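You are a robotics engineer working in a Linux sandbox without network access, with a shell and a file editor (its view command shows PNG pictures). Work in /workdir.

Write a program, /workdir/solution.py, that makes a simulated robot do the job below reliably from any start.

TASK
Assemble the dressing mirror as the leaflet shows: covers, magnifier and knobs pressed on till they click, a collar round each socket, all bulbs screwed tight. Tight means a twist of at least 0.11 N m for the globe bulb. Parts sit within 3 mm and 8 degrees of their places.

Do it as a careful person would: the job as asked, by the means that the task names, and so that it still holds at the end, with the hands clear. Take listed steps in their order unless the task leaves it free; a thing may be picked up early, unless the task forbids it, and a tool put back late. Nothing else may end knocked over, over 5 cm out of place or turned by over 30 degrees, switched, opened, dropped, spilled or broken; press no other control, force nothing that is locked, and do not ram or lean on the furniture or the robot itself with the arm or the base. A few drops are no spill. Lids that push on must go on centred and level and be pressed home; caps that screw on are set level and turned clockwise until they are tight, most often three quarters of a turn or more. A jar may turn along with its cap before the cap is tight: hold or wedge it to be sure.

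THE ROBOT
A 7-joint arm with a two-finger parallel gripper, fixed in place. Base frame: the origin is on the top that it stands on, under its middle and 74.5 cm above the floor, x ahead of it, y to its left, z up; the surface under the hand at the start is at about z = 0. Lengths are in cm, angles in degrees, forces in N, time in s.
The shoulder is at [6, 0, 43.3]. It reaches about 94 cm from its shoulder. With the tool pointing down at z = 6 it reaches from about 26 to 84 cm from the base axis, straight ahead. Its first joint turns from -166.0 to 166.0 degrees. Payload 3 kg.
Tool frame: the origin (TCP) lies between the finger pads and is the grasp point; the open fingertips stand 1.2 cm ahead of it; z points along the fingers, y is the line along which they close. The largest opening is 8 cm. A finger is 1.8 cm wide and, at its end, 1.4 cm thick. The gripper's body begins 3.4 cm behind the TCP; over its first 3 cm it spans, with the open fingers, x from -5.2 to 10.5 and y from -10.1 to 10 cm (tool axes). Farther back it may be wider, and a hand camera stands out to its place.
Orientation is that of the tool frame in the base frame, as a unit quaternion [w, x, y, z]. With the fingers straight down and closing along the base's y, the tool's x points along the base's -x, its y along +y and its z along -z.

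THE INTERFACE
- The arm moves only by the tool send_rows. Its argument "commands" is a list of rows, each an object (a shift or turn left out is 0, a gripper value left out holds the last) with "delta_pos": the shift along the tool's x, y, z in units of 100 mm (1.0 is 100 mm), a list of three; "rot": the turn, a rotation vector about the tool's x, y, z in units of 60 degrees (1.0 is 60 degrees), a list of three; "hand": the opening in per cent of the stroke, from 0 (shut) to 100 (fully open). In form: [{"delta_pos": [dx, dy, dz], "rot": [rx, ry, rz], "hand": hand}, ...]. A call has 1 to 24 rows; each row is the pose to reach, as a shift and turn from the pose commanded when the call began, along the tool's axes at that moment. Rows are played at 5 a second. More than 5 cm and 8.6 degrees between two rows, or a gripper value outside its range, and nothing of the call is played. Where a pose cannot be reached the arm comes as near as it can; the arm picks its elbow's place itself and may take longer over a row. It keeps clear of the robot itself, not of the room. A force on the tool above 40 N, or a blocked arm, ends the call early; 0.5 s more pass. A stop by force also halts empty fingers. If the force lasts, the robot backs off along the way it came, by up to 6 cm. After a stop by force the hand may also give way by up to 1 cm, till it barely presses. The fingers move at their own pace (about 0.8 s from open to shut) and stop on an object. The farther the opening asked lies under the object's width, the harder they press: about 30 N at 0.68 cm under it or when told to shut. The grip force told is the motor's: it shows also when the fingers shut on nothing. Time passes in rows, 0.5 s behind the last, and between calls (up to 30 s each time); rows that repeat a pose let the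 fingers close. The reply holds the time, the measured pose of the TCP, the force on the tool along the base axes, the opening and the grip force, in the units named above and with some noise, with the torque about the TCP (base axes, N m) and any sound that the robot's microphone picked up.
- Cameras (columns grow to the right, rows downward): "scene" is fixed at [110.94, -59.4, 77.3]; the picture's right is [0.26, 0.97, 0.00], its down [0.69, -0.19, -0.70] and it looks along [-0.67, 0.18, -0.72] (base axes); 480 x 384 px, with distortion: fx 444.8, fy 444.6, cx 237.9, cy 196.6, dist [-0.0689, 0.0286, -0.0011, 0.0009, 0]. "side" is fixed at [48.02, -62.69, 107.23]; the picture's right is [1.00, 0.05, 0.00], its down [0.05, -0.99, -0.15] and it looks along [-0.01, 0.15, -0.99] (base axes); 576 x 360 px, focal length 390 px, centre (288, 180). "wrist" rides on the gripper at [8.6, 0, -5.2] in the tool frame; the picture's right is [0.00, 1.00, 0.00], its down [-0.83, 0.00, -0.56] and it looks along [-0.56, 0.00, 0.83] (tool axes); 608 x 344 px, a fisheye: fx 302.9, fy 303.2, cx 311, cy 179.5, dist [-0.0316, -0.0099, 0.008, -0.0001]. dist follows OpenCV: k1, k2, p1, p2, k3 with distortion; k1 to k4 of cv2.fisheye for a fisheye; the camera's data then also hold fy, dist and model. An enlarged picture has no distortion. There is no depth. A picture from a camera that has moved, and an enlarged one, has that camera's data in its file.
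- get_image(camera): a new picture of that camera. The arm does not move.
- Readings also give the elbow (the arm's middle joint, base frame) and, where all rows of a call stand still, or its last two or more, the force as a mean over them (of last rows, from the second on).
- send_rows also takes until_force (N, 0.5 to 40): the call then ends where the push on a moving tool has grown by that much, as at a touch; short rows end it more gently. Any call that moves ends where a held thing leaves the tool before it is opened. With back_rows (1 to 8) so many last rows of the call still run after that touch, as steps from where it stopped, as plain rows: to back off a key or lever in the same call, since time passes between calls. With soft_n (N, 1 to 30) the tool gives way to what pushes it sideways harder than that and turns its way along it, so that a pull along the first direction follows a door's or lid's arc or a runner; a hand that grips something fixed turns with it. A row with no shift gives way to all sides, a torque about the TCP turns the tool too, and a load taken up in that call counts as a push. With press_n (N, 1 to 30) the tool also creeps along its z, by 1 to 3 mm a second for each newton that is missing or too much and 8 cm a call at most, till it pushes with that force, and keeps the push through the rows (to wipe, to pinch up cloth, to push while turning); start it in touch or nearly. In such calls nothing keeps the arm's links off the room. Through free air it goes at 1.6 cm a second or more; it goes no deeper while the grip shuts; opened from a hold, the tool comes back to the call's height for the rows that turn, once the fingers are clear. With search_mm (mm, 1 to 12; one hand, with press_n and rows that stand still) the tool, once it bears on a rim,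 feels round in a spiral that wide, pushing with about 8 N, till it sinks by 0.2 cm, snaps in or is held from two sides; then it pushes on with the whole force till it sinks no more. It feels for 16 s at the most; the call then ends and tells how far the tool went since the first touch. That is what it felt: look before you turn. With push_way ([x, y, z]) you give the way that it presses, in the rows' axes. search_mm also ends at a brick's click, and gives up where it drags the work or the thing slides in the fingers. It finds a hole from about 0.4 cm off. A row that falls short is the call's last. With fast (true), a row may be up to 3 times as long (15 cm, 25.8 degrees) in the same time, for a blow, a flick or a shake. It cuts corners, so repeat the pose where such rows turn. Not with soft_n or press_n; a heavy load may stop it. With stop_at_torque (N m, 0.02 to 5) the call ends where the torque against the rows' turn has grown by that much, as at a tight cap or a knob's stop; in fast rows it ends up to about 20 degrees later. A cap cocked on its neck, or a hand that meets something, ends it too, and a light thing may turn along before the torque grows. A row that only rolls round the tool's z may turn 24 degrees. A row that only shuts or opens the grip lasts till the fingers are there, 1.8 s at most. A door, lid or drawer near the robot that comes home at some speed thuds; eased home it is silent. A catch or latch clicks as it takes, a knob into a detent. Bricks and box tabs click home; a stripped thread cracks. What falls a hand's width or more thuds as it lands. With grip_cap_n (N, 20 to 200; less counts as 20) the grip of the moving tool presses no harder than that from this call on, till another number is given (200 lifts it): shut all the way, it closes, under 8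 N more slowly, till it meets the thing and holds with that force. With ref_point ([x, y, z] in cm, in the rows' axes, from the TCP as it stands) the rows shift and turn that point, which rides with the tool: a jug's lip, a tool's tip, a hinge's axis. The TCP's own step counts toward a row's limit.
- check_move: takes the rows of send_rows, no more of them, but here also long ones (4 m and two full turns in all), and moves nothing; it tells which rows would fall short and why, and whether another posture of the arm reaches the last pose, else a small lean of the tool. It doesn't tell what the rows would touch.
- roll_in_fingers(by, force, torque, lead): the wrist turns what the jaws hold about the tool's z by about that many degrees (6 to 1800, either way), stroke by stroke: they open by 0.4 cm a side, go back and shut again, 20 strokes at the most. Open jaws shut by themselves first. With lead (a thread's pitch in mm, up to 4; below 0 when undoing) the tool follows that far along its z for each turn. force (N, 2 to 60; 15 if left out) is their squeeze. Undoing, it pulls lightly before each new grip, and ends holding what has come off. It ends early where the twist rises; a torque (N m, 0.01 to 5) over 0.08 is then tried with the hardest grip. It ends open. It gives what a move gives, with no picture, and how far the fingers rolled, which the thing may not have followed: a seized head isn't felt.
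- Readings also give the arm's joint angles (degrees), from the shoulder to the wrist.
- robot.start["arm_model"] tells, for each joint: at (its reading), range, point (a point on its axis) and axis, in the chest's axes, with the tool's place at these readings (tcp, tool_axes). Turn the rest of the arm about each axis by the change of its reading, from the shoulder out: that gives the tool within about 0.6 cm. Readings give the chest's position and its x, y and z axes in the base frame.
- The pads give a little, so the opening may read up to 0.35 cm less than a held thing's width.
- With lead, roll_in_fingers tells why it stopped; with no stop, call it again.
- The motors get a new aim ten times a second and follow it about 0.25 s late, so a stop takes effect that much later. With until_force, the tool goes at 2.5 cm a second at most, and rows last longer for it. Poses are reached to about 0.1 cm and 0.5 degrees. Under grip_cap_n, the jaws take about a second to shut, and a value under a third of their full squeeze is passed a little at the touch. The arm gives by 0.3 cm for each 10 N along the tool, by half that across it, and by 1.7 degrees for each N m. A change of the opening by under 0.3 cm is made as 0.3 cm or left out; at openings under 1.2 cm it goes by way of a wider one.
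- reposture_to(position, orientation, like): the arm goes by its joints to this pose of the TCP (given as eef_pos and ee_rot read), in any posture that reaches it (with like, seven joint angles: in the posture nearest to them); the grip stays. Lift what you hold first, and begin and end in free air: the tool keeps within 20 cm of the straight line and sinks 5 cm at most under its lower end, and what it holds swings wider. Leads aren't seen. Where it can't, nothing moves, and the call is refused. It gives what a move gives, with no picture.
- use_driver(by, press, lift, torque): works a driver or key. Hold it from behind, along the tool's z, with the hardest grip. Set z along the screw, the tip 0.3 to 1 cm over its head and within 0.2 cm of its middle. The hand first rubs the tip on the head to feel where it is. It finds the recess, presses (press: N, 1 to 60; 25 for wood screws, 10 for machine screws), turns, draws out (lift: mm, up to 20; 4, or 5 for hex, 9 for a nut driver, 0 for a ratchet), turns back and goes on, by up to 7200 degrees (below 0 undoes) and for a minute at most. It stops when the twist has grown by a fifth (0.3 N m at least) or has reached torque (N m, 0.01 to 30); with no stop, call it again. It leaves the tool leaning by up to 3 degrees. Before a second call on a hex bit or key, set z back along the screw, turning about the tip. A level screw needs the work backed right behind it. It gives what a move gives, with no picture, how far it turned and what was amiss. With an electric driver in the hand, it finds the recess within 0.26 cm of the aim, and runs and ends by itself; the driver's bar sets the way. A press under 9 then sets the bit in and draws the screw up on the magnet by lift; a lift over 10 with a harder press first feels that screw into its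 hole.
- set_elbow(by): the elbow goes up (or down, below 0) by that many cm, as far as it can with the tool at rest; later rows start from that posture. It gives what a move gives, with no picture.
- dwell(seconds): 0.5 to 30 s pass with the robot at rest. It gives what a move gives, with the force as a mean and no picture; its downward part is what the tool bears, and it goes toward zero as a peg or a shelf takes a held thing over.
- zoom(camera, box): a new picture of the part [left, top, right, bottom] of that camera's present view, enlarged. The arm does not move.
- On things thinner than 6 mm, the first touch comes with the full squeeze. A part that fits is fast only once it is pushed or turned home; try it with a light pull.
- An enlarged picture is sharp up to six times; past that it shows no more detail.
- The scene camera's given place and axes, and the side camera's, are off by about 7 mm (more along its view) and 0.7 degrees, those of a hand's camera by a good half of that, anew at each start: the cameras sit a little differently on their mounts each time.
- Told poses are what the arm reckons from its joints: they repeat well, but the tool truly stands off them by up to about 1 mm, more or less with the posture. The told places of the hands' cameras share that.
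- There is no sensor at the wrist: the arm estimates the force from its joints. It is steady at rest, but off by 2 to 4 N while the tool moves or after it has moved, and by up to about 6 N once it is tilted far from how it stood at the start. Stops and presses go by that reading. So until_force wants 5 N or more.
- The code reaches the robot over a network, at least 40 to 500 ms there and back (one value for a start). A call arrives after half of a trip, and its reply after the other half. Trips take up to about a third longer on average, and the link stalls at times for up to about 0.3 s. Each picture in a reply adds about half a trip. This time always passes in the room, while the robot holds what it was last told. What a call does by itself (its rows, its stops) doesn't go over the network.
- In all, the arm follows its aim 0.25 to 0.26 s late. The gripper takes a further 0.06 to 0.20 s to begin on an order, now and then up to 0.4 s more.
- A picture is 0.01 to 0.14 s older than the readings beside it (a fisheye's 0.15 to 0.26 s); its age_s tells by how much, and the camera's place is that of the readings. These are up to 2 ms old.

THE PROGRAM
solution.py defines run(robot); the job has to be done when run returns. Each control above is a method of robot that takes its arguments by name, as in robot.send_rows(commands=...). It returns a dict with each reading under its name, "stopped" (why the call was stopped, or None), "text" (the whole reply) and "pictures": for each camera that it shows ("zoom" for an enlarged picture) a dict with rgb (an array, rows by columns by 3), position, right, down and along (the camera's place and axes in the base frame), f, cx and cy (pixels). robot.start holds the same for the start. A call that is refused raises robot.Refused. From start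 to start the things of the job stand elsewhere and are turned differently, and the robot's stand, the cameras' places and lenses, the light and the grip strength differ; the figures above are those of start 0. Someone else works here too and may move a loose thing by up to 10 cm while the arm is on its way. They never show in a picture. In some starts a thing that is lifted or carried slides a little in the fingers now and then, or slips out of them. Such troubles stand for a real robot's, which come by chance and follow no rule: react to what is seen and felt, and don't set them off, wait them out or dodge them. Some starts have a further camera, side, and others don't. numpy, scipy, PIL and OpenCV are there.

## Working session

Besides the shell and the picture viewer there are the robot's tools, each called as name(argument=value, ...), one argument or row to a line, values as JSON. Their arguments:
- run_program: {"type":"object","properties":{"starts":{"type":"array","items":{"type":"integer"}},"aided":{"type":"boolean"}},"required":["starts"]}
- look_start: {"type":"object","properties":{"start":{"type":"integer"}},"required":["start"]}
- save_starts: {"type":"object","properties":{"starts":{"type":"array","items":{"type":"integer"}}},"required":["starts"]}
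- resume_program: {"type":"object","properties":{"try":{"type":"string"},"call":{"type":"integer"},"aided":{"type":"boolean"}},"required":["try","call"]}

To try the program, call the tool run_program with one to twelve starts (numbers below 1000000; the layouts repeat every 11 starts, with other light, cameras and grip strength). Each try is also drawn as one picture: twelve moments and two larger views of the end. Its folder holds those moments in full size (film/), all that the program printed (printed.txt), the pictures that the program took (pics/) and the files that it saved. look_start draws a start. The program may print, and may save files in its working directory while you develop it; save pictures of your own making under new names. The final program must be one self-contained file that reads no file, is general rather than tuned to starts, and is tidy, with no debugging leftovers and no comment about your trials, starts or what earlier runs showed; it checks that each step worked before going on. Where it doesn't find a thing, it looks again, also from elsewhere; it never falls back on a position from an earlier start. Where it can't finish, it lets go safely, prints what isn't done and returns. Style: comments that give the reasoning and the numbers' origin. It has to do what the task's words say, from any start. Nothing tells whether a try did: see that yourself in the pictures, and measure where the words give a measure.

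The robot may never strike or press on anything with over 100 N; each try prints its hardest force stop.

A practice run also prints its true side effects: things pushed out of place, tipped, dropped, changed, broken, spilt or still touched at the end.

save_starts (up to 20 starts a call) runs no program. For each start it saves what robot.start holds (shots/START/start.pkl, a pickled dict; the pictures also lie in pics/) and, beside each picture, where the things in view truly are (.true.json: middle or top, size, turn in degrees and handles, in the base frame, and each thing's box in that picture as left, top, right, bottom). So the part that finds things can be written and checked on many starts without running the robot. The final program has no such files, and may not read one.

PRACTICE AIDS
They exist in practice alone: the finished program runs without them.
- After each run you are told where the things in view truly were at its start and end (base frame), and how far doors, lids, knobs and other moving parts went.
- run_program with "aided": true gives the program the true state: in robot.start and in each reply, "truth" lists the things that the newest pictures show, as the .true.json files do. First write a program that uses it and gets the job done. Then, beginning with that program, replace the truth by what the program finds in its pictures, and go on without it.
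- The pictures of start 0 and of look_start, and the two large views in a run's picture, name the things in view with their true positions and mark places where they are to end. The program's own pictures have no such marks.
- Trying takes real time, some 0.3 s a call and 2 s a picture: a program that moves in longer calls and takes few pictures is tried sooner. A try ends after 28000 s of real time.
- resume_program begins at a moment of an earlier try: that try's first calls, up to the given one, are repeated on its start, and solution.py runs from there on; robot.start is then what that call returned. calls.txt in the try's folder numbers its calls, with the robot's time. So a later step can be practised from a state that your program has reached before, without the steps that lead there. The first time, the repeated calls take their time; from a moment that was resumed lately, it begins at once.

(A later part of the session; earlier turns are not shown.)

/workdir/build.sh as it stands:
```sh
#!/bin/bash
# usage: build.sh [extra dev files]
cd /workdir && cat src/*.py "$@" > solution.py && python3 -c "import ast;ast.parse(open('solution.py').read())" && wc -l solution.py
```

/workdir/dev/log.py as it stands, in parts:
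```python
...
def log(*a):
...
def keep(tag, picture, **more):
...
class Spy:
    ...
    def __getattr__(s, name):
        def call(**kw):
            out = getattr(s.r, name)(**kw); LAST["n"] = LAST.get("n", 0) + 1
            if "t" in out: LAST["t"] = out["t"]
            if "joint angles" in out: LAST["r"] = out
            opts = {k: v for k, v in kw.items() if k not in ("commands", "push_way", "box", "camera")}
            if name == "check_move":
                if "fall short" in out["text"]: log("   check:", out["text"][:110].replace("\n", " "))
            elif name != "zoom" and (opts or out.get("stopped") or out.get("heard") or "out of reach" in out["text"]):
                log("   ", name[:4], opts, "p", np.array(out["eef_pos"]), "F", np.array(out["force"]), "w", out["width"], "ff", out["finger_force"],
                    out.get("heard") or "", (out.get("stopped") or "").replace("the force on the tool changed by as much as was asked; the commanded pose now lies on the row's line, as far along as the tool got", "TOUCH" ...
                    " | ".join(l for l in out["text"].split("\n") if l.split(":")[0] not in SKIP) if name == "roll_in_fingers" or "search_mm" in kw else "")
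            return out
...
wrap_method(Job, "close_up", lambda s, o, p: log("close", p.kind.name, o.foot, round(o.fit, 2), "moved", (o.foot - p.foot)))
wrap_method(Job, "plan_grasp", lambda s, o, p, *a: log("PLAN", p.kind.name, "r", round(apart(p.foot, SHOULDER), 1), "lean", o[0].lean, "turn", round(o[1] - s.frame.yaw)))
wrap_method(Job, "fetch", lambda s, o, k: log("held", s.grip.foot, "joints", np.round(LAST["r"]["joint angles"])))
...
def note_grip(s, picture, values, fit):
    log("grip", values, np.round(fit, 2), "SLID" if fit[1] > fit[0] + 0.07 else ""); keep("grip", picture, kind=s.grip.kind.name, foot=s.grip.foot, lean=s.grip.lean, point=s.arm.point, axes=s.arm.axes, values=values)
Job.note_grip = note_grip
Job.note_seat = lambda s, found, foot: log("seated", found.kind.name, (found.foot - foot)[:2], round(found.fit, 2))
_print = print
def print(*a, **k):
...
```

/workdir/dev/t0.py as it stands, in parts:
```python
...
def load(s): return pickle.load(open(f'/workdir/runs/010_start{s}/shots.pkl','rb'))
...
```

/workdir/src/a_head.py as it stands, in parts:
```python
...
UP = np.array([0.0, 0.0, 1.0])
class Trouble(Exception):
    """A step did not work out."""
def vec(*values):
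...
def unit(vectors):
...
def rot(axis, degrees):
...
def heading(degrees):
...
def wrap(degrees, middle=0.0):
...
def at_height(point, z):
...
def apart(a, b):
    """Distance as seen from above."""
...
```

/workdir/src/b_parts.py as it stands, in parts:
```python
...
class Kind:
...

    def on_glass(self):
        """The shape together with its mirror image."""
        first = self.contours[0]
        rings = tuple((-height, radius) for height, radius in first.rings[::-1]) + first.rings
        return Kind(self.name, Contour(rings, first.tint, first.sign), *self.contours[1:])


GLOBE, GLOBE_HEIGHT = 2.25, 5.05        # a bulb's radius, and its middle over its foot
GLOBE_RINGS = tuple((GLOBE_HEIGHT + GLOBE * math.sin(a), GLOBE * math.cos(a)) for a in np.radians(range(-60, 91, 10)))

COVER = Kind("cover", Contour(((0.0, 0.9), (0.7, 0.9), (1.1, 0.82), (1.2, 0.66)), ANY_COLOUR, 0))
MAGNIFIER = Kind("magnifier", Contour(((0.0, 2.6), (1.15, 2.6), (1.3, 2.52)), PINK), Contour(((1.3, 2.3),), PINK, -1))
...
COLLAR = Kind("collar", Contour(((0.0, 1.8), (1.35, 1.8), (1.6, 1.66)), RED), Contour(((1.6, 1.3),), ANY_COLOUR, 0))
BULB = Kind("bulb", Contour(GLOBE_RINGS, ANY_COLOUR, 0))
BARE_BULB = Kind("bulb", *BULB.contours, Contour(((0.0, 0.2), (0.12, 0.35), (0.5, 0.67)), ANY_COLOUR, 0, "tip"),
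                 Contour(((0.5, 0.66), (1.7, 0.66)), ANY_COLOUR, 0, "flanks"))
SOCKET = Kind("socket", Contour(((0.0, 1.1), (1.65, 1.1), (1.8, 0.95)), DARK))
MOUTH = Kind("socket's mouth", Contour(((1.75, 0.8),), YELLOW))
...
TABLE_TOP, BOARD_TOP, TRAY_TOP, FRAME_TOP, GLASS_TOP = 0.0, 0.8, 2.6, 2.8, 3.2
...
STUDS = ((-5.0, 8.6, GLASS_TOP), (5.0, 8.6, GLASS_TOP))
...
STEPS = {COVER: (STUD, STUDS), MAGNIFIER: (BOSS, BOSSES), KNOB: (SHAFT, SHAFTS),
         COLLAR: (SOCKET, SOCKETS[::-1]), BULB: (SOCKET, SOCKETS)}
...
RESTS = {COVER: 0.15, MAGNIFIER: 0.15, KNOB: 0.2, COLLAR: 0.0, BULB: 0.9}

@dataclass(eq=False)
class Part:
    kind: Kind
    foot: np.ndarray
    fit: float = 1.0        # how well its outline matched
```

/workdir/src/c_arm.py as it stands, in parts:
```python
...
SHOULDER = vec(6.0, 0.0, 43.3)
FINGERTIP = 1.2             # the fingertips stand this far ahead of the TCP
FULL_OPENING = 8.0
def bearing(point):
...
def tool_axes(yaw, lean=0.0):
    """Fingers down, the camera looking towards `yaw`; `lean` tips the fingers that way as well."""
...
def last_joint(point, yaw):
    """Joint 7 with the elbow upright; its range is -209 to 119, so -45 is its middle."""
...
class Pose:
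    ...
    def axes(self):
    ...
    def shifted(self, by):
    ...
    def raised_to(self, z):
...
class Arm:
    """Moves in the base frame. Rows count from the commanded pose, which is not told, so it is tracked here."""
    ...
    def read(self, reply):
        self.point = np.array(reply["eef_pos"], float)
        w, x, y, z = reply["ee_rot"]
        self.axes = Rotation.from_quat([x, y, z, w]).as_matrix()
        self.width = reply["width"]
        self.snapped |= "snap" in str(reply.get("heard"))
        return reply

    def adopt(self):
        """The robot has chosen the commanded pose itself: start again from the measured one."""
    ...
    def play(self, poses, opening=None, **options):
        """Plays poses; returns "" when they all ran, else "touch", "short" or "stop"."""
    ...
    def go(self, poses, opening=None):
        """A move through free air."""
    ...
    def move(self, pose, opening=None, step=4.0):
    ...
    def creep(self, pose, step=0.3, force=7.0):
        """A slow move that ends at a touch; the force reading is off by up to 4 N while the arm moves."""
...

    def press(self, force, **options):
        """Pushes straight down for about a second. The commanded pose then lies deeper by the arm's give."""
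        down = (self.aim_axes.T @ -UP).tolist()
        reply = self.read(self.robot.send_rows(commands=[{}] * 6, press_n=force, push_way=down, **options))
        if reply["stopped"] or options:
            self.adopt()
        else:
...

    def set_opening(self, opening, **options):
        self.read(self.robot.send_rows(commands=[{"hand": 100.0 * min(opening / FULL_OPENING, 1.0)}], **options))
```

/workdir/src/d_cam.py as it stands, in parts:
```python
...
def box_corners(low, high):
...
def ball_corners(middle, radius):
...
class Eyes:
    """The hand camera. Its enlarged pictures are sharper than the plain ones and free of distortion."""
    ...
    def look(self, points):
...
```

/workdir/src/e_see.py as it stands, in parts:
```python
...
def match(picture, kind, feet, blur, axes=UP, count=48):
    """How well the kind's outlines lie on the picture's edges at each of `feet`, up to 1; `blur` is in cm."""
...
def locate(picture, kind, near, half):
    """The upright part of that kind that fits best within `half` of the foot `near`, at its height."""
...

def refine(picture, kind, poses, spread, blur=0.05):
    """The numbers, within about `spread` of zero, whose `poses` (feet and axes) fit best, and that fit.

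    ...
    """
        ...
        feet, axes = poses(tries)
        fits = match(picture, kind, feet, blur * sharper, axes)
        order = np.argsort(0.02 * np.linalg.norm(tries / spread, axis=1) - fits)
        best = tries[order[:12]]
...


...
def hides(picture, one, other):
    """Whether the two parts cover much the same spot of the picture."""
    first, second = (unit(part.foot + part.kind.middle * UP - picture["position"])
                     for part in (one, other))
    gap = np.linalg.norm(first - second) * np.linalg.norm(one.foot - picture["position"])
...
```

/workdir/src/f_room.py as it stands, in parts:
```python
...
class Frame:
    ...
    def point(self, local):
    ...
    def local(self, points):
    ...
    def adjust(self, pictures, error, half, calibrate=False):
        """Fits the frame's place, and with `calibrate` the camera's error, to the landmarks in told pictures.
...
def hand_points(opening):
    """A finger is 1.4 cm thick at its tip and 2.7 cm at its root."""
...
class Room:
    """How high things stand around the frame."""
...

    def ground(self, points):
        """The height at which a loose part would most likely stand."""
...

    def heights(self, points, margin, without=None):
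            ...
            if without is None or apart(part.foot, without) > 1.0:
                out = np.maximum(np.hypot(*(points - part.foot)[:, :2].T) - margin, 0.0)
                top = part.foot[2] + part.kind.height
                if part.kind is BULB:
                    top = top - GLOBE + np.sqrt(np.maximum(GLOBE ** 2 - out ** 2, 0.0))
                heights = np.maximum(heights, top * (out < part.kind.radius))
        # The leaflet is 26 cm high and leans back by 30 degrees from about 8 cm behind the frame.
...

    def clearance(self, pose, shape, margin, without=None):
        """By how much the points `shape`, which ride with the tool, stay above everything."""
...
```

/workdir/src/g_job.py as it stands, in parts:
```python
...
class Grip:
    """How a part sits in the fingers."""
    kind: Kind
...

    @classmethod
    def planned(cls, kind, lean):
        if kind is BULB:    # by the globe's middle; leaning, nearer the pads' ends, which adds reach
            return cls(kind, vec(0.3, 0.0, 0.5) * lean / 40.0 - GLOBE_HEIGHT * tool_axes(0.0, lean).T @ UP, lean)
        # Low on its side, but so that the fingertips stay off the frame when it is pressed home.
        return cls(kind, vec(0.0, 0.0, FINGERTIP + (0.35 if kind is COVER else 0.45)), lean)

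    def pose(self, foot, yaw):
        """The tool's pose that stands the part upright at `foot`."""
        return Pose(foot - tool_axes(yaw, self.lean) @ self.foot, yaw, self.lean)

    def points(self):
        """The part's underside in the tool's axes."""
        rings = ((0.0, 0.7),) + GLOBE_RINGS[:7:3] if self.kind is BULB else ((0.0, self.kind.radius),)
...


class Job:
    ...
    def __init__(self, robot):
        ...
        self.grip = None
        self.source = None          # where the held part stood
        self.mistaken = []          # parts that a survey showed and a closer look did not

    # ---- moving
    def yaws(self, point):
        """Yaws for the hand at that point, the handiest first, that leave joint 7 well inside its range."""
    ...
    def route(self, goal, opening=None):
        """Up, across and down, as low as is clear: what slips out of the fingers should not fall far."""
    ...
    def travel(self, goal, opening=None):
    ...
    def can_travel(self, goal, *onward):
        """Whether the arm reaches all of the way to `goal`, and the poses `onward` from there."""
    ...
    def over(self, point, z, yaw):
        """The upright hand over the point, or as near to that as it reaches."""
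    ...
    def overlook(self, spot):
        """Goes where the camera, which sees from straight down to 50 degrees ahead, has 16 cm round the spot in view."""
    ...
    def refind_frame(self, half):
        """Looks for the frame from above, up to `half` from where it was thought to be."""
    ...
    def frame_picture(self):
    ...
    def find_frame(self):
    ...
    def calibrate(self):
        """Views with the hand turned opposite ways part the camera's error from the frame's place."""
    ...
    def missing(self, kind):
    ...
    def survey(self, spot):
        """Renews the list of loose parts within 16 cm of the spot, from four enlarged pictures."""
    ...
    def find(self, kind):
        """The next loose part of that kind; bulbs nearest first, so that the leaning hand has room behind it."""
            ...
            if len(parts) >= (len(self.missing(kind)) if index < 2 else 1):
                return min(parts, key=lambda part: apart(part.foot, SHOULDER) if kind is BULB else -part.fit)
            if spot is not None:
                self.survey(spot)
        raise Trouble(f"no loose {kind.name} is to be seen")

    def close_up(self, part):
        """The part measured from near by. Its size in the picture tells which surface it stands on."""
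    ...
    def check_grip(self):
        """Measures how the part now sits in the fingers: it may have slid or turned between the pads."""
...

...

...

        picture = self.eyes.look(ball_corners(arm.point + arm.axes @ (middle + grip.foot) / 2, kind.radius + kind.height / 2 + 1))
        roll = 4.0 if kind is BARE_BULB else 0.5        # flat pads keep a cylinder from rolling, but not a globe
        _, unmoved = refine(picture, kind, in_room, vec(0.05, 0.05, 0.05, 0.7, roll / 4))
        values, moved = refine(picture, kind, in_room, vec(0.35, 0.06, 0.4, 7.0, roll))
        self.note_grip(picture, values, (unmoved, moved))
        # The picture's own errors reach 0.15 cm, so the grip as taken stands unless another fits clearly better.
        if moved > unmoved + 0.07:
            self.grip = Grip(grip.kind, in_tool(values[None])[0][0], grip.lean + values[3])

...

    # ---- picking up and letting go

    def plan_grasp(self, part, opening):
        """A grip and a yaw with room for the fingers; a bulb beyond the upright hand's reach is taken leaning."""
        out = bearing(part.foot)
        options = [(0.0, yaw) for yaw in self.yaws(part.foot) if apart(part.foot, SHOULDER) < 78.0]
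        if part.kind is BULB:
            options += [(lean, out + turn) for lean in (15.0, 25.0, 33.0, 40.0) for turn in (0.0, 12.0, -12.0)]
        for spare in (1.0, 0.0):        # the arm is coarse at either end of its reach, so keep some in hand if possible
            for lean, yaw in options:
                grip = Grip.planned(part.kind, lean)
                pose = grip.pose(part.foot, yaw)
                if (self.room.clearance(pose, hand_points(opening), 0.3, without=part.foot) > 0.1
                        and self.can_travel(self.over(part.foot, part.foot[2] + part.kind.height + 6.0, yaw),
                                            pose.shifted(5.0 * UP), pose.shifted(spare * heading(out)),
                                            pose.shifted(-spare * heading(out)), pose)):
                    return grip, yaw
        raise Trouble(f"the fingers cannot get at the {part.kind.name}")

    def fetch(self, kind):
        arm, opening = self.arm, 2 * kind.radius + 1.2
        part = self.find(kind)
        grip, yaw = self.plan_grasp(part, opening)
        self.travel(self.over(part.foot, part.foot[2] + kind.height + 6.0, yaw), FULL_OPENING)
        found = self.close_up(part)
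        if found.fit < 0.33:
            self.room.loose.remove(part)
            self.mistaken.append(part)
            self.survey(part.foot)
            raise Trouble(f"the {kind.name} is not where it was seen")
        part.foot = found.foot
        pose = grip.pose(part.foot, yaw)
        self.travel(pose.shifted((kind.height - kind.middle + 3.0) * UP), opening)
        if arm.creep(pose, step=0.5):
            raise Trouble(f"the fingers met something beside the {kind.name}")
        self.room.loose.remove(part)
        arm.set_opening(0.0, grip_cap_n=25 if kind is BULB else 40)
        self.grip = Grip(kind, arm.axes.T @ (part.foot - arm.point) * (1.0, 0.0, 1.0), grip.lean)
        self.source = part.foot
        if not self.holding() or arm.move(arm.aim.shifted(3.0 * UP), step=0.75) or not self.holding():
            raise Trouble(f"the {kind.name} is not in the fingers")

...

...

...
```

View /workdir/pics/u7.png

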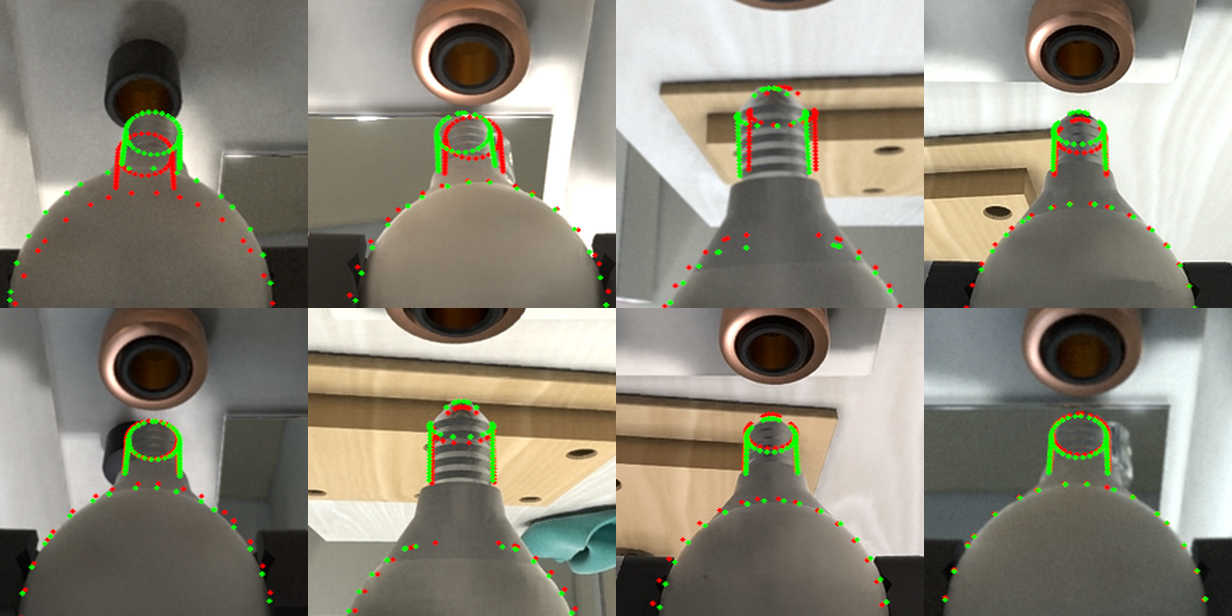

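```bash
cd /workdir && cat > dev/u8.py <<'E'
import pickle,numpy as np
np.set_printoptions(precision=2,suppress=True)
R=pickle.load(open('/workdir/dev/u6.pkl','rb'))
for lo,hi in ((0,1),(14,16),(24,41)):
    r=[x for x in R if lo<=x[3]<=hi and x[5]>.3]
    print(lo,len(r),'fit',np.median([x[5] for x in r]).round(3),'v',np.median([x[6] for x in r],0),'foot',np.median([x[7] for x in r],0),'gain',np.percentile([x[5]-x[4] for x in r],[50,90]))
E
python3 dev/u8.py; sed -i 's/(0.5, 0.67)), ANY_COLOUR, 0, "tip")/(0.5, 0.68)), ANY_COLOUR, 0, "tip")/; s/((0.5, 0.66), (1.7, 0.66))/((0.5, 0.685), (1.7, 0.685))/; s/((0.0, 0.2), (0.12, 0.35)/((-0.05, 0.2), (0.1, 0.37)/' src/b_parts.py; OMP_NUM_THREADS=1 python3 dev/u6.py bulb; python3 dev/u8.py
```

```text
0 39 fit 0.414 v [-0.    0.01 -0.02  0.51  0.03] foot [ 0.02  0.01 -0.02] gain [0.   0.04]
14 20 fit 0.45 v [-0.07  0.02 -0.01  1.79  0.52] foot [ 0.09 -0.   -0.07] gain [0.01 0.03]
24 14 fit 0.397 v [-0.01  0.02 -0.06  2.61  0.04] foot [ 0.15  0.02 -0.17] gain [0.01 0.05]
bulb 76 unmoved [0.15 0.35 0.41] moved [0.22 0.37 0.42] foot med [ 0.05  0.01 -0.04] 90% [0.22 0.13 0.15]
013_start7 2 bulb 0 0.15 0.46 [ 0.34 -0.05  0.28  1.17 -3.  ] [0.44 0.22 0.27]
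014_start17 14 bulb 15 0.4 0.45 [-0.07  0.03  0.08  3.71  0.96] [ 0.24 -0.05 -0.01]
014_start18 11 bulb 0 0.24 0.38 [-0.36  0.04  0.31  0.8   3.05] [-0.29 -0.23  0.3 ]
014_start18 12 bulb 0 0.18 0.22 [-0.02  0.04  0.13 -2.28 -3.25] [-0.22  0.32  0.12]
014_start18 13 bulb 0 0.19 0.24 [-0.01  0.07  0.12 -2.53 -3.09] [-0.24  0.34  0.11]
014_start18 14 bulb 15 0.21 0.22 [-0.02  0.06 -0.    1.44 -1.22] [ 0.1   0.17 -0.04]
014_start19 16 bulb 40 0.27 0.34 [ 0.04  0.05 -0.25  1.23  3.08] [ 0.12 -0.23 -0.33]
0 39 fit 0.406 v [-0.    0.01 -0.02  0.65 -0.09] foot [ 0.04  0.01 -0.02] gain [0.   0.03]
14 20 fit 0.457 v [-0.06  0.02 -0.01  1.16  0.48] foot [ 0.04 -0.01 -0.05] gain [0.01 0.02]
24 14 fit 0.391 v [ 0.    0.02 -0.06  1.4   0.08] foot [ 0.08  0.02 -0.13] gain [0.01 0.04]
```

```bash
cd /workdir && python3 - <<'E'
p='src/c_arm.py'; s=open(p).read()
s=s.replace("""        self.width = reply["width"]
""","""        self.width, self.joints = reply["width"], reply["joint angles"]
        self.load = reply.get("mean force", reply["force"])[2]      # with which the tool bears down
""")
a=s.index("    def press(self, force"); b=s.index("    def set_opening")
s=s[:a]+'''    def feel_around(self, reach):
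        """From a rim, spirals out by up to `reach` till the held part sinks in."""
        down = (self.aim_axes.T @ -UP).tolist()
        self.read(self.robot.send_rows(commands=[{}] * 6, press_n=10, push_way=down, search_mm=10 * reach))
        self.adopt()

    def press_till_snap(self, lowest):
        """The arm is a spring, so aiming deeper presses harder, and nothing strikes if the part gives way.

        Push fits take up to about 25 N, and the reading may be 4 N off; at 40 N the robot would stop.
        """
        for _ in range(7):
            if self.snapped or self.load > 31.0 or self.point[2] < lowest:
                break
            if self.play([self.aim.shifted(-self.GIVE * min(10.0, 34.0 - self.load) * UP)] * 3):
                break
        self.play([self.aim.raised_to(self.point[2] + 0.05)] * 2)

    def straighten(self):
        """The arm's own choice of posture drifts, and may flip the shoulder; that costs reach. Needs room."""
        x, y, z, w = Rotation.from_matrix(self.aim.axes).as_quat()
        upright = [bearing(self.point), 10.0, 0.0, 130.0, 0.0, 40.0, last_joint(self.point, self.aim.yaw)]
        self.read(self.robot.reposture_to(position=self.aim.point.tolist(), orientation=[w, x, y, z], like=upright))
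        self.adopt()

'''+s[b:]
open(p,'w').write(s)
E
grep -n "mean" runs/014_start11/printed.txt | head -2; python3 - <<'E'
import pickle
d=pickle.load(open('/workdir/shots/0/start.pkl','rb')); print(d.keys()); print(d['arm_model']['range'])
E
grep -rn "mean force" dev/*.py | head -3 | cut -c1-200
```

```text
dict_keys(['stopped', 'text', 't', 'eef_pos', 'ee_rot', 'force', 'ft_torque', 'width', 'finger_force', 'joint angles', 'elbow', 'chest position', 'chest axes', 'pictures', 'arm_model'])
[[-164.0, 164.0], [-99.0, 99.0], [-164.0, 164.0], [6.0, 174.0], [-164.0, 164.0], [-33.0, 179.0], [-209.0, 119.0]]
dev/base2.py:48:              [l for l in r['text'].split('\n') if l.split(':')[0] not in KNOWN+('mean force','stops so far') and not l.startswith('stopped')] or '')
dev/log.py:7:SKIP = ("t","eef_pos","ee_rot","force","mean force","ft_torque","width","finger_force","joint angles","elbow","chest position","chest axes","stopped","joints allow a turn about the tool's
```

```bash
cd /workdir && cp -r src dev/src_v1 && python3 - <<'E'
p='src/c_arm.py'; s=open(p).read()
s=s.replace("""reply.get("mean force", reply["force"])[2]      #""","""reply["force"][2]       #""")
open(p,'w').write(s)

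p='src/b_parts.py'; s=open(p).read()
a=s.index("@dataclass(eq=False)")
s=s[:a]+'''class Part:
    def __init__(self, kind, foot, fit=1.0, axis=UP):
        self.kind, self.foot, self.axis = kind, foot, axis
        self.fit = fit          # how well its outline matched
        self.tries = 0          # how often the hand has set out for it

    @property
    def middle(self):
        return self.foot + self.kind.middle * self.axis

    @property
    def tilt(self):
        return math.degrees(math.acos(min(self.axis[2], 1.0)))

    @property
    def top(self):
        return self.middle[2] + self.kind.half_height(self.axis)

'''
s=s.replace('''    def on_glass(self):''','''    def half_height(self, axis):
        """From the middle up to the highest point, with the part's axis pointing that way."""
        level = math.hypot(axis[0], axis[1])
        return max((height - self.middle) * axis[2] + radius * level for height, radius in self.contours[0].rings)

    def on_glass(self):''')
s=s.replace('''GLOBE, GLOBE_HEIGHT = 2.25, 5.05        # a bulb's radius, and its middle over its foot
''','''GLOBE, GLOBE_HEIGHT = 2.25, 5.05        # a bulb's radius, and its middle over its foot
PITCH = 0.28                            # of its thread
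''')
open(p,'w').write(s)

p='src/e_see.py'; s=open(p).read()
s=s.replace("def refine(picture, kind, poses, spread, blur=0.05):","def refine(pictures, kind, poses, spread, blur=0.05):")
s=s.replace("        fits = match(picture, kind, feet, blur * sharper, axes)\n","        fits = np.mean([match(picture, kind, feet, blur * sharper, axes) for picture in pictures], 0)\n")
s=s.replace("""    first, second = (unit(part.foot + part.kind.middle * UP - picture["position"])
                     for part in (one, other))""","""    first, second = (unit(part.middle - picture["position"]) for part in (one, other))""")
open(p,'w').write(s)

p='src/f_room.py'; s=open(p).read()
s=s.replace("""                out = np.maximum(np.hypot(*(points - part.foot)[:, :2].T) - margin, 0.0)
                top = part.foot[2] + part.kind.height
                if part.kind is BULB:
                    top = top - GLOBE + np.sqrt(np.maximum(GLOBE ** 2 - out ** 2, 0.0))
""","""                out = np.maximum(np.hypot(*(points - part.middle)[:, :2].T) - margin, 0.0)
                top = part.top
                if part.kind is BULB:
                    top = top - GLOBE + np.sqrt(np.maximum(GLOBE ** 2 - out ** 2, 0.0))
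""")
open(p,'w').write(s)

p='src/g_job.py'; s=open(p).read()
a=s.index("    @classmethod\n    def planned"); b=s.index("    def points(self):")
s=s[:a]+'''    @classmethod
    def planned(cls, kind, lean):
        up = tool_axes(0.0, lean).T @ UP
        if kind is BULB:    # by the globe's middle; leaning, nearer the pads' ends, which adds reach
            return cls(kind, vec(0.3 * lean, 0.0, 0.5 * abs(lean)) / 40.0 - GLOBE_HEIGHT * up, lean)
        # Low on its side, but so that the fingertips stay off the frame when it is pressed home.
        return cls(kind, vec(0.0, 0.0, FINGERTIP + (0.35 if kind is COVER else 0.45) - kind.middle) - kind.middle * up, lean)

    def pose(self, foot, yaw, tilt=0.0):
        """The tool's pose that has the part's foot there, tilted towards `yaw` by so much."""
        return Pose(foot - tool_axes(yaw, self.lean + tilt) @ self.foot, yaw, self.lean + tilt)

'''+s[b:]
s=s.replace("""        self.source = None          # where the held part stood
""","""        self.source = None          # the held part as it lay, and the yaw and tilt with which it was taken
""")
s=s.replace("""        _, unmoved = refine(picture, kind, in_room, vec(0.05, 0.05, 0.05, 0.7, roll / 4))
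        values, moved = refine(picture, kind, in_room, vec(0.35, 0.06, 0.4, 7.0, roll))""","""        _, unmoved = refine([picture], kind, in_room, vec(0.07, 0.06, 0.07, 1.0, roll / 4))
        values, moved = refine([picture], kind, in_room, vec(0.35, 0.06, 0.4, 4.0, roll))""")
s=s.replace("roll = 4.0 if","roll = 2.5 if")
s=s.replace("if moved > unmoved + 0.07:","if moved > max(unmoved + 0.06, 0.3):")
s=s.replace("""                return min(parts, key=lambda part: apart(part.foot, SHOULDER) if kind is BULB else -part.fit)""","""                return min(parts, key=lambda part: (part.tries, apart(part.foot, SHOULDER) if kind is BULB else -part.fit))""")
s=s.replace("""        raise Trouble(f"no loose {kind.name} is to be seen")""","""        self.mistaken = []
        raise Trouble(f"no loose {kind.name} is to be seen")""")
a=s.index("    # ---- picking up and letting go")
s=s[:a]+'''    # ---- picking up and letting go

    def grasps(self, part):
        """Yaws, leans and tilts (towards the yaw) with which the fingers close across the part's axis, the best first."""
        if part.tilt > 5.0:
            way = math.degrees(math.atan2(-part.axis[1], -part.axis[0]))
            options = [(way + turn, lean, tilt) for turn, tilt in ((0.0, part.tilt), (180.0, -part.tilt))
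                       for lean in range(-40, 41, 5) if abs(lean - tilt) < (46.0 if part.kind is BULB else 75.0)]
            return sorted(options, key=lambda option: abs(option[1] - option[2]))
        options = [(yaw, 0.0, 0.0) for yaw in self.yaws(part.foot) if apart(part.foot, SHOULDER) < 78.0]
        if part.kind is BULB:       # beyond the upright hand's reach it is taken leaning
            options += [(bearing(part.foot) + turn, lean, 0.0) for lean in (15.0, 25.0, 33.0, 40.0) for turn in (0, 12, -12)]
        return options

    def plan_grasp(self, part, opening):
        """A grip, its yaw and its tilt, within reach and with room for the hand; None if there is none."""
        out = heading(bearing(part.foot))
        for spare in (1.0, 0.0):        # the arm is coarse at either end of its reach, so keep some in hand if possible
            for yaw, lean, tilt in self.grasps(part):
                grip = Grip.planned(part.kind, lean - tilt)
                pose = grip.pose(part.foot, yaw, tilt)
                if (self.room.clearance(pose, hand_points(opening), 0.3, without=part.foot) > 0.1
                        and self.can_travel(self.over(part.middle, part.top + 6.0, yaw), pose.shifted(5.0 * UP),
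                                            pose.shifted(spare * out), pose.shifted(-spare * out), pose)):
                    return grip, yaw, tilt
        return None

    def fetch(self, kind):
        arm, opening = self.arm, 2 * kind.radius + 1.2
        part = self.find(kind)
        part.tries += 1
        plan = self.plan_grasp(part, opening)
        self.travel(self.over(part.middle, part.top + 6.0, plan[1] if plan else self.yaws(part.foot)[0]), FULL_OPENING)
        found = self.close_up(part)
        if found.fit < 0.33:
            self.room.loose.remove(part)
            self.mistaken.append(part)
            self.survey(part.foot)
            raise Trouble(f"the {kind.name} is not where it was seen")
        part.foot, part.axis = found.foot, found.axis
        plan = self.plan_grasp(part, opening)
        if not plan:
            raise Trouble(f"the fingers cannot get at the {kind.name}")
        grip, yaw, tilt = plan
        pose = grip.pose(part.foot, yaw, tilt)
        self.travel(pose.shifted((part.top - part.middle[2] + 3.0) * UP), opening)
        if arm.creep(pose, step=0.5):
            raise Trouble(f"the fingers were stopped short of the {kind.name}")
        self.room.loose.remove(part)
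        arm.set_opening(0.0, grip_cap_n=25 if kind is BULB else 40)
        self.grip = Grip(kind, arm.axes.T @ (part.foot - arm.point) * (1.0, 0.0, 1.0), grip.lean)
        self.source = part, yaw, tilt
        if not self.holding() or arm.move(arm.aim.shifted(3.0 * UP), step=0.75) or not self.holding():
            raise Trouble(f"the {kind.name} is not in the fingers")

    def holding(self):
        """The pads give, so the opening reads 0.1 to 0.2 cm under the part's width."""
        return self.grip is not None and -0.4 < self.arm.width - 2 * self.grip.kind.radius < 0.1

    def release(self):
        """Opens just enough to leave the part alone."""
        self.arm.set_opening(2 * self.grip.kind.radius + 1.0)
        self.grip = None

    def rise(self, by=6.0):
        self.arm.move(self.arm.aim.shifted(by * UP), step=2.0)

    def let_go(self):
        """After a mishap: lays a held part back as it was, and lifts the hand clear."""
        if self.holding():
            part, yaw, tilt = self.source
            self.travel(self.grip.pose(part.foot + 4.5 * UP, yaw, tilt))
            self.check_grip()
            pose = self.grip.pose(part.foot, yaw, tilt)
            self.arm.move(pose.shifted(4.0 * UP))
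            self.arm.creep(pose.shifted(-1.0 * UP))
            self.room.loose.append(part)
        if self.grip:
            self.release()
        self.rise()

    def recover(self):
        lost = self.grip is not None and not self.holding()
        self.let_go()
        spot = self.arm.point
        if abs(self.arm.joints[2]) > 30.0:
            self.travel(Pose(self.frame.point((0.0, -5.0, 34.0)), self.frame.yaw))
            self.arm.straighten()
        if lost:
            self.survey(spot)

    # ---- fitting

    def hover(self, seat, height, yaw):
        """Brings the upright hand over a seat and measures the frame from there: it may have been shifted."""
        for _ in range(3):
            self.travel(Pose(self.frame.point(seat) + height * UP, yaw), None if self.grip else FULL_OPENING)
            if self.frame.adjust([self.frame_picture()], self.eyes.error, 0.6)[1] >= 2:
                return
            if not self.refind_frame(14.0):
                break
        raise Trouble("the frame is not where it was")

    def place_yaw(self, seat):
        foot, shape = self.frame.point(seat), hand_points(2 * self.grip.kind.radius + 1.0)
        for yaw in self.yaws(foot):
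            pose = self.grip.pose(foot, yaw)
            if self.room.clearance(pose, shape, 0.25, without=foot) > 0.15 and self.can_travel(pose.shifted(5.0 * UP), pose):
                return yaw
        raise Trouble(f"there is no room for the fingers at the {self.grip.kind.name}'s place")

    def line_up(self, seat):
        """Brings the held part over its peg, measuring both on the spot. Returns the pose that seats it."""
        yaw = self.place_yaw(seat)
        self.hover(seat, 4.5 + np.linalg.norm(self.grip.foot), yaw)
        self.travel(self.grip.pose(self.frame.point(seat) + 4.5 * UP, yaw))
        self.check_grip()
        pose = self.grip.pose(self.frame.point(seat), yaw)
        if self.arm.move(pose.shifted(3.5 * UP), step=0.8) or not self.holding():
            raise Trouble(f"the {self.grip.kind.name} did not get over its place")
        return pose

    def lower(self, seat):
        """Lowers the held part onto its peg and presses it, if it is one that clicks. Returns whether it went on."""
        arm, kind = self.arm, self.grip.kind
        pose = self.line_up(seat)
        rest = pose.point[2] + RESTS[kind]
        arm.snapped = False
        if arm.creep(pose.shifted(-0.15 * UP), step=0.25, force=6.0) not in ("", "touch"):
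            raise Trouble(f"the {kind.name} was stopped short of its place")
        if rest + 0.2 < arm.point[2] < pose.point[2] + STEPS[kind][0].height + 0.5:     # it stands on the rim
            arm.feel_around(0.4)
        if not self.holding() or abs(arm.point[2] - rest) > 0.5:
            return arm.snapped
        if kind in (COLLAR, BULB):
            return True
        arm.press_till_snap(lowest=pose.point[2] - 0.3)
        return arm.snapped

    def put(self, seat):
        kind = self.grip.kind
        for _ in range(2):
            if self.lower(seat):
                return self.release()
            self.rise(3.0)
            if not self.holding():
                break
        raise Trouble(f"the {kind.name} does not go onto its {STEPS[kind][0].name}")

    def screw(self, seat, height):
        """Turns a bulb that stands in its socket, that far over its place, till it is tight."""
        arm, home = self.arm, self.frame.point(seat) + GLOBE_HEIGHT * UP
        # With the fingers open round the globe, the hand can come upright about its middle.
        if arm.move(Pose(home + height * UP, arm.aim.yaw), 2 * GLOBE + 1.0, step=0.5):
            raise Trouble("the hand was stopped at the bulb")
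        for _ in range(4):
            # The hand follows the thread down, so its height tells the turns that are left.
            turns = (arm.point[2] - home[2] + 0.2) / PITCH
            if turns < 0.2:
                break
            # The torque asked is well over the 0.11 N m needed, because its reading is only good to 0.08.
            reply = arm.read(self.robot.roll_in_fingers(by=min(360 * turns, 1800), force=15, torque=0.3, lead=10 * PITCH))
            arm.adopt()
            if "torque asked" in (reply["stopped"] or ""):
                return
        raise Trouble("the bulb does not get tight")

    def inspect(self, kind, seat):
        """How far over its place a part of that kind is seen on the peg; None if there is none."""
        peg = MOUTH if kind is BULB else STEPS[kind][0]
        for yaw in [self.arm.aim.yaw] + self.yaws(self.frame.point(seat))[:3]:
            self.hover(seat, kind.height + 6.0, yaw)
            foot = self.frame.point(seat)
            picture = self.eyes.look(ball_corners(foot + kind.middle * UP, kind.radius + 2.0))
            shift, fit = refine([picture], kind.on_glass() if seat in STUDS else kind,
                                lambda shifts: (foot + shifts, UP), vec(0.15, 0.15, 0.5))
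            self.note_seat(kind, shift, fit, picture, foot)
            if fit > 0.33 and apart(shift, (0.0, 0.0)) < 0.4:
                return float(shift[2])
            if locate(picture, peg, foot, 0.3).fit > 0.45:
                return None
        # Something covers the peg. If it has clicked or got tight, it is the part.
        return 0.0 if (kind, seat) in self.frame.fitted else None

    def note_seat(self, *_):
        pass

    def mount(self, kind, seat, height):
        """Makes a part fast on the seat. `height` is that of one that has already come to lie on the peg, or None."""
        foot = self.frame.point(seat)
        if height is None or kind is not BULB:
            if height is not None:
                if kind is COLLAR and height < 0.5:
                    return
                self.room.loose = [Part(kind, foot + height * UP)] + self.room.without(foot)
            self.fetch(kind)
            self.put(seat)
            height = RESTS[kind]
        else:
            self.travel(Pose(foot + (height + GLOBE_HEIGHT + 4.0) * UP, self.arm.aim.yaw))
        if kind is BULB:
            self.room.loose = self.room.without(foot)
            self.screw(seat, height)
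        self.rise()

    def fit(self, kind, seat):
        """Fits one part and checks it. After a mishap it goes on from what the seat shows."""
        for attempt in range(self.ATTEMPTS):
            try:
                if attempt:
                    self.recover()
                if seat in self.missing(kind):
                    self.mount(kind, seat, self.inspect(kind, seat) if attempt else None)
                    self.frame.fitted.add((kind, seat))
                height = self.inspect(kind, seat)
                if height is not None and (height < 0.5 or kind not in (COLLAR, BULB)):
                    return
                self.frame.fitted.remove((kind, seat))
                raise Trouble(f"the {kind.name} is not in its place")
            except Trouble as trouble:
                print(f"Trying again: {trouble}.")
        raise Trouble(f"a {kind.name} could not be fitted")

    def assemble(self):
        self.find_frame()
        self.calibrate()
        for x in (28.0, -28.0):     # the bulbs' tray lies off one end of the frame, the small parts off the other
            self.survey(self.frame.point((x, 0.0, 0.0)))
        for kind in STEPS:
            for seat in self.missing(kind):
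                self.fit(kind, seat)


def run(robot):
    job = Job(robot)
    for stage in (job.assemble, job.let_go):
        try:
            stage()
        except (Trouble, robot.Refused) as trouble:
            print(f"Stopped: {trouble}.")
    left = [f"{len(job.missing(kind))} x {kind.name}" for kind in STEPS if job.missing(kind)]
    print("Not fitted: " + ", ".join(left) if left else "The mirror is assembled.")
'''
open(p,'w').write(s)
p='src/f_room.py'; s=open(p).read()
s=s.replace('''    def ground(self, points):''','''    def without(self, foot):
        return [part for part in self.loose if apart(part.foot, foot) > 1.0]

    def ground(self, points):''')
open(p,'w').write(s)

p='dev/log.py'; s=open(p).read()
s=s.replace('''log("PLAN", p.kind.name, "r", round(apart(p.foot, SHOULDER), 1), "lean", o[0].lean, "turn", round(o[1] - s.frame.yaw))''','''log("PLAN", p.kind.name, "r", round(apart(p.foot, SHOULDER), 1), *(("lean", round(o[0].lean), "turn", round(wrap(o[1] - s.frame.yaw)), "tilt", round(o[2])) if o else ("NONE",)))''')
s=s.replace('''"SLID" if fit[1] > fit[0] + 0.07 else ""''','''"SLID" if fit[1] > max(0.3, fit[0] + 0.06) else ""''')
s=s.replace('''Job.note_seat = lambda s, found, foot: log("seated", found.kind.name, (found.foot - foot)[:2], round(found.fit, 2))''','''def note_seat(s, kind, shift, fit, picture, foot):
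    log("seated", kind.name, shift, round(fit, 2)); keep("seat", picture, kind=kind.name, foot=foot, shift=shift, fit=fit)
Job.note_seat = note_seat
_pts = Arm.press_till_snap
def press_till_snap(s, lowest):
    trace, old = [], s.play
    def play(*a, **k):
        out = old(*a, **k); trace.append(f"{s.point[2] - lowest - 0.3:.2f}/{s.load:.0f}{'*' * s.snapped}"); return out
    s.play = play; _pts(s, lowest); del s.play
    log("pressed", " ".join(trace), "F", np.array(LAST["r"]["force"]))
Arm.press_till_snap = press_till_snap''')
s=s.replace('''elif name != "zoom" and (opts or out.get("stopped") or out.get("heard")''','''elif name != "zoom" and (opts or out.get("stopped") or out.get("heard") not in (None, "snap")''')
open(p,'w').write(s)
E
cat > dev/drop.py <<'E'


# ---- development: drops each part once on its way and photographs where it lands (aided)
def drop_test(self, kind, seat, random):
    self.fetch(kind)
    yaw = self.place_yaw(seat)
    poses = self.route(Pose(self.frame.point(seat) + (4.5 + np.linalg.norm(self.grip.foot)) * UP, yaw))
    cut = int(random.integers(0, len(poses)))
    rows = self.arm.rows(poses[:cut + 3][-24:]) if cut + 3 <= 24 else None
    if rows is None:
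        self.arm.go(poses[:cut]); rows = self.arm.rows(poses[cut:cut + 3]); cut = 0
    for row in rows[cut:]: row["hand"] = 100.0 * min((2 * kind.radius + 0.8) / 8, 1)
    self.arm.read(self.robot.send_rows(commands=rows)); self.arm.adopt(); self.grip = None
    spot = self.arm.point.copy(); self.rise()
    known = [p.middle for p in self.room.loose if p.kind is kind] + GONE
    self.overlook(spot)
    y = self.arm.aim.yaw; shots = []
    for turn in (45, 135, 225, 315):
        middle = at_height(spot + 11.3 * heading(y + turn), BOARD_TOP)
        shots.append((self.eyes.look(middle + box_corners((-10.5, -10.5, 0.0), (10.5, 10.5, 6.0)) @ rot("z", y).T), middle))
    things = TRUTH.copy(); TRUTH.clear()
    new = [t for t in things if kind.name[:4] in t["name"] and all(apart(t["middle"], k) > 1.0 for k in known)]
    log("DROP", kind.name, "at", self.frame.local(spot), "->", [(self.frame.local(np.array(t["middle"])), t.get("size")) for t in new[-1:]])
    ident = len(GONE)
    GONE.append(np.array(new[-1]["middle"]) if new else vec(0, 0, 0))
    more = dict(kind=kind.name, ident=ident, truth=new[-1] if new else None, place=self.frame.place.copy(), spot=spot, yaw=y,
                loose=[(p.kind.name, p.foot) for p in self.room.loose], gone=list(GONE))
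    for picture, middle in shots: keep("survey", picture, middle=middle, **more)
    if new:
        m = np.array(new[-1]["middle"]); m = m + vec(*random.normal(size=2) * 0.5, 0)
        self.room.loose.append(Part(COLLAR if kind is not BULB else MAGNIFIER, at_height(m, m[2] + (1.5 if kind is BULB else 0.2))))
        obstacle = self.room.loose.pop(); OBST.append(obstacle)
        for yaw in (bearing(m) - 45, bearing(m) + 45):
            pose = self.over(m, m[2] + kind.radius + 8.0, yaw)
            if self.can_travel(pose):
                self.travel(pose, 8.0)
                keep("close", self.eyes.look(ball_corners(m, kind.radius + (5.0 if kind is BULB else 3.0))), middle=m, **more)
TRUTH, GONE, OBST = [], [], []
_fixed = Room.fixed
Room.fixed = lambda s: _fixed(s) + OBST
_told = Eyes.told
def told(self, points):
    class R:
        def zoom(_, **k):
            out = robot.zoom(**k); TRUTH.extend(out.get("truth") or []); return out
    robot, self.robot = self.robot, R()
    try: return _told(self, points)
    finally: self.robot = robot
Eyes.told = told
def assemble(self):
    self.find_frame(); self.calibrate()
    for x in (28.0, -28.0): self.survey(self.frame.point((x, 0.0, 0.0)))
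    log("truth sample", TRUTH[:1])
    random = np.random.default_rng(int(abs(self.eyes.error[0]) * 1e6))
    self.find = lambda kind: min([p for p in self.room.loose if p.kind is kind], key=lambda p: apart(p.foot, SHOULDER) if kind is BULB else -p.fit)
    for kind in STEPS:
        for seat in self.missing(kind):
            try:
                TRUTH.clear()
                _ov = self.overlook
                self.overlook = lambda spot: (_ov(spot), TRUTH.clear())[0]
                drop_test(self, kind, seat, random)
            except (Trouble, ValueError) as trouble:
                log("skip", trouble); self.grip = None; self.arm.set_opening(8.0); self.rise()
            finally:
                del self.overlook
Job.assemble = assemble
E
python3 -c "
import json;d=json.load(open('/workdir/shots/0/pics/000_scene.true.json')) if __import__('os').path.exists('/workdir/shots/0/pics/000_scene.true.json') else None
print(str(d)[:600])"; ls shots/0 shots/0/pics; ./build.sh dev/log.py dev/drop.py
```

```text
{'time_s': 0.0, 'things': [{'name': 'dressing mirror frame', 'centre': [43.2, -38.5, 2.3], 'size': [27.0, 23.5, 4.6], 'yaw': 0.0, 'tilt': 0, 'foot_top_z': [0.0, 4.6], 'box': [186, 157, 315, 265]}, {'name': 'socket collar', 'centre': [8.5, -36.3, 1.6], 'size': [3.6, 3.6, 1.6], 'yaw': 0.0, 'tilt': 0, 'foot_top_z': [0.8, 2.4], 'box': [214, 113, 227, 124]}, {'name': 'socket collar', 'centre': [16.0, -36.3, 1.6], 'size': [3.6, 3.6, 1.6], 'yaw': 0.0, 'tilt': 0, 'foot_top_z': [0.8, 2.4], 'box': [220, 128, 234, 140]}, {'name': 'socket collar', 'centre': [23.5, -36.3, 1.6], 'size': [3.6, 3.6, 1.6], 'ya
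shots/0:
pics
start.pkl

shots/0/pics:
000_scene.json
000_scene.png
000_scene.true.json
000_side.json
000_side.png
000_side.true.json
000_wrist.json
000_wrist.png
000_wrist.true.json
1288 solution.py
```

```bash
cd /workdir && sed -i 's/t\["middle"\]/t["centre"]/g; s/new\[-1\]\["middle"\]/new[-1]["centre"]/g; s/t.get("size")/t.get("tilt")/' dev/drop.py && ./build.sh dev/log.py dev/drop.py
```

```text
1288 solution.py
```

run_program(
  starts=[0,3,6,9],
  aided=true,
)

```text
start 0: the program ran to its end; ended at 612 s after 386 calls; force stops 0; side effects: vm collar5 on the floor; picture: runs/015_start0/film.png
truly, at the start (base frame, cm): dressing mirror frame middle [43.2, -38.5, 2.3], turned 0.0 degrees; socket collar middle [8.5, -36.3, 1.6], turned 0.0 degrees; socket collar middle [16.0, -36.3, 1.6], turned 0.0 degrees; socket collar middle [23.5, -36.3, 1.6], turned 0.0 degrees; socket collar middle [8.5, -29.7, 1.6], turned 0.0 degrees; socket collar middle [16.0, -29.7, 1.6], turned 0.0 degrees; socket collar middle [23.5, -29.7, 1.6], turned 0.0 degrees; globe bulb middle [65.5, -45.9, 4.5], turned -13.0 degrees; globe bulb middle [75.2, -48.0, 4.5], turned -13.0 degrees; globe bulb middle [67.2, -38.1, 4.5], turned -13.0 degrees; globe bulb middle [77.0, -40.2, 4.5], turned -13.0 degrees; globe bulb middle [68.9, -30.3, 4.5], turned -13.0 degrees; globe bulb middle [78.7, -32.4, 4.5], turned -13.0 degrees; dimmer knob middle [7.0, -42.7, 1.6], turned 0.0 degrees; dimmer knob middle [12.5, -42.7, 1.6], turned 0.0 degrees; screw cover middle [9.0, -48.0, 1.4], turned 0.0 degrees
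truly, at the end (base frame, cm): 
Not fitted: 2 x cover, 1 x magnifier, 2 x knob, 6 x collar, 6 x bulb
real 564 sim 612.1

start 3: the program ran to its end; ended at 341 s after 304 calls; force stops 0; side effects: none; picture: runs/015_start3/film.png
truly, at the start (base frame, cm): dressing mirror frame middle [51.0, 18.9, 2.3], turned 48.0 degrees; socket collar middle [31.0, -11.4, 1.6], turned 43.0 degrees; socket collar middle [36.5, -6.3, 1.6], turned 43.0 degrees; socket collar middle [42.0, -1.2, 1.6], turned 43.0 degrees; socket collar middle [26.5, -6.6, 1.6], turned 43.0 degrees; socket collar middle [32.0, -1.5, 1.6], turned 43.0 degrees; socket collar middle [37.5, 3.6, 1.6], turned 43.0 degrees; globe bulb middle [75.3, 24.3, 4.5], turned 47.0 degrees; globe bulb middle [82.1, 31.7, 4.5], turned 47.0 degrees; globe bulb middle [69.4, 29.8, 4.5], turned 47.0 degrees; globe bulb middle [76.2, 37.1, 4.5], turned 47.0 degrees; globe bulb middle [63.5, 35.2, 4.5], turned 47.0 degrees; globe bulb middle [70.3, 42.5, 4.5], turned 47.0 degrees; dimmer knob middle [34.3, -17.2, 1.6], turned 43.0 degrees; dimmer knob middle [38.3, -13.4, 1.6], turned 43.0 degrees; screw cover middle [39.3, -19.7, 1.4], turned 43.0 degrees
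truly, at the end (base frame, cm): 
Not fitted: 2 x cover, 1 x magnifier, 2 x knob, 6 x collar, 6 x bulb
real 341 sim 341.0

start 6: the program ran to its end; ended at 352 s after 338 calls; force stops 0; side effects: vm bulb1 on the floor; picture: runs/015_start6/film.png
truly, at the start (base frame, cm): dressing mirror frame middle [44.6, -33.3, 2.3], turned 6.0 degrees; socket collar middle [8.5, -31.3, 1.6], turned 0.0 degrees; socket collar middle [16.0, -31.3, 1.6], turned 0.0 degrees; socket collar middle [23.5, -31.3, 1.6], turned 0.0 degrees; socket collar middle [8.5, -24.7, 1.6], turned 0.0 degrees; socket collar middle [16.0, -24.7, 1.6], turned 0.0 degrees; socket collar middle [23.5, -24.7, 1.6], turned 0.0 degrees; globe bulb middle [71.8, -43.7, 4.5], turned 12.0 degrees; globe bulb middle [81.6, -41.7, 4.5], turned 12.0 degrees; globe bulb middle [70.2, -35.8, 4.5], turned 12.0 degrees; globe bulb middle [80.0, -33.9, 4.5], turned 12.0 degrees; globe bulb middle [68.6, -28.0, 4.5], turned 12.0 degrees; globe bulb middle [78.4, -26.0, 4.5], turned 12.0 degrees; dimmer knob middle [7.0, -37.7, 1.6], turned 0.0 degrees; dimmer knob middle [12.5, -37.7, 1.6], turned 0.0 degrees; screw cover middle [9.0, -43.0, 1.4], turned 0.0 degrees
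truly, at the end (base frame, cm): 
Not fitted: 2 x cover, 1 x magnifier, 2 x knob, 6 x collar, 6 x bulb
real 368 sim 352.4

start 9: the program ran to its end; ended at 465 s after 387 calls; force stops 0; side effects: vm bulb0 on the floor; vm knob0 on the floor; vm dome0 on the floor; picture: runs/015_start9/film.png
truly, at the start (base frame, cm): dressing mirror frame middle [43.8, -31.1, 2.3], turned 4.0 degrees; socket collar middle [8.5, -31.3, 1.6], turned 0.0 degrees; socket collar middle [16.0, -31.3, 1.6], turned 0.0 degrees; socket collar middle [23.5, -31.3, 1.6], turned 0.0 degrees; socket collar middle [8.5, -24.7, 1.6], turned 0.0 degrees; socket collar middle [16.0, -24.7, 1.6], turned 0.0 degrees; socket collar middle [23.5, -24.7, 1.6], turned 0.0 degrees; globe bulb middle [68.2, -45.8, 4.5], turned -3.0 degrees; globe bulb middle [78.2, -46.4, 4.5], turned -3.0 degrees; globe bulb middle [68.7, -37.8, 4.5], turned -3.0 degrees; globe bulb middle [78.6, -38.4, 4.5], turned -3.0 degrees; globe bulb middle [69.1, -29.8, 4.5], turned -3.0 degrees; globe bulb middle [79.1, -30.5, 4.5], turned -3.0 degrees; dimmer knob middle [7.0, -37.7, 1.6], turned 0.0 degrees; dimmer knob middle [12.5, -37.7, 1.6], turned 0.0 degrees; screw cover middle [9.0, -43.0, 1.4], turned 0.0 degrees
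truly, at the end (base frame, cm): dressing mirror frame middle [43.8, -31.1, 2.3], turned 4.0 degrees; socket collar middle [9.3, -39.2, 1.6], turned 5.0 degrees; socket collar middle [16.0, -31.2, 1.6], turned 0.0 degrees; socket collar middle [23.4, -31.3, 1.6], turned 0.0 degrees; socket collar middle [10.9, -33.1, 1.6], turned 0.0 degrees; socket collar middle [54.2, -30.4, 3.6], turned 10.0 degrees; socket collar middle [33.3, -31.8, 3.6], turned -90.0 degrees; globe bulb middle [34.9, -66.2, -72.7], turned -145.0 degrees; globe bulb middle [78.2, -46.4, 4.5], turned -3.0 degrees; globe bulb middle [61.1, -38.8, 2.6], turned -35.0 degrees; globe bulb middle [68.3, -15.1, 1.8], turned -124.0 degrees; globe bulb middle [41.9, -27.6, 6.9], turned 161.0 degrees; globe bulb middle [46.8, -16.1, 1.8], turned -135.0 degrees; dimmer knob middle [-37.3, -189.4, -73.3], turned -126.0 degrees; dimmer knob middle [23.0, -40.8, 1.6], turned -1.0 degrees; screw cover middle [88.2, -191.8, -73.6], turned -84.0 degrees
Not fitted: 2 x cover, 1 x magnifier, 2 x knob, 6 x collar, 6 x bulb
real 452 sim 465.0
```

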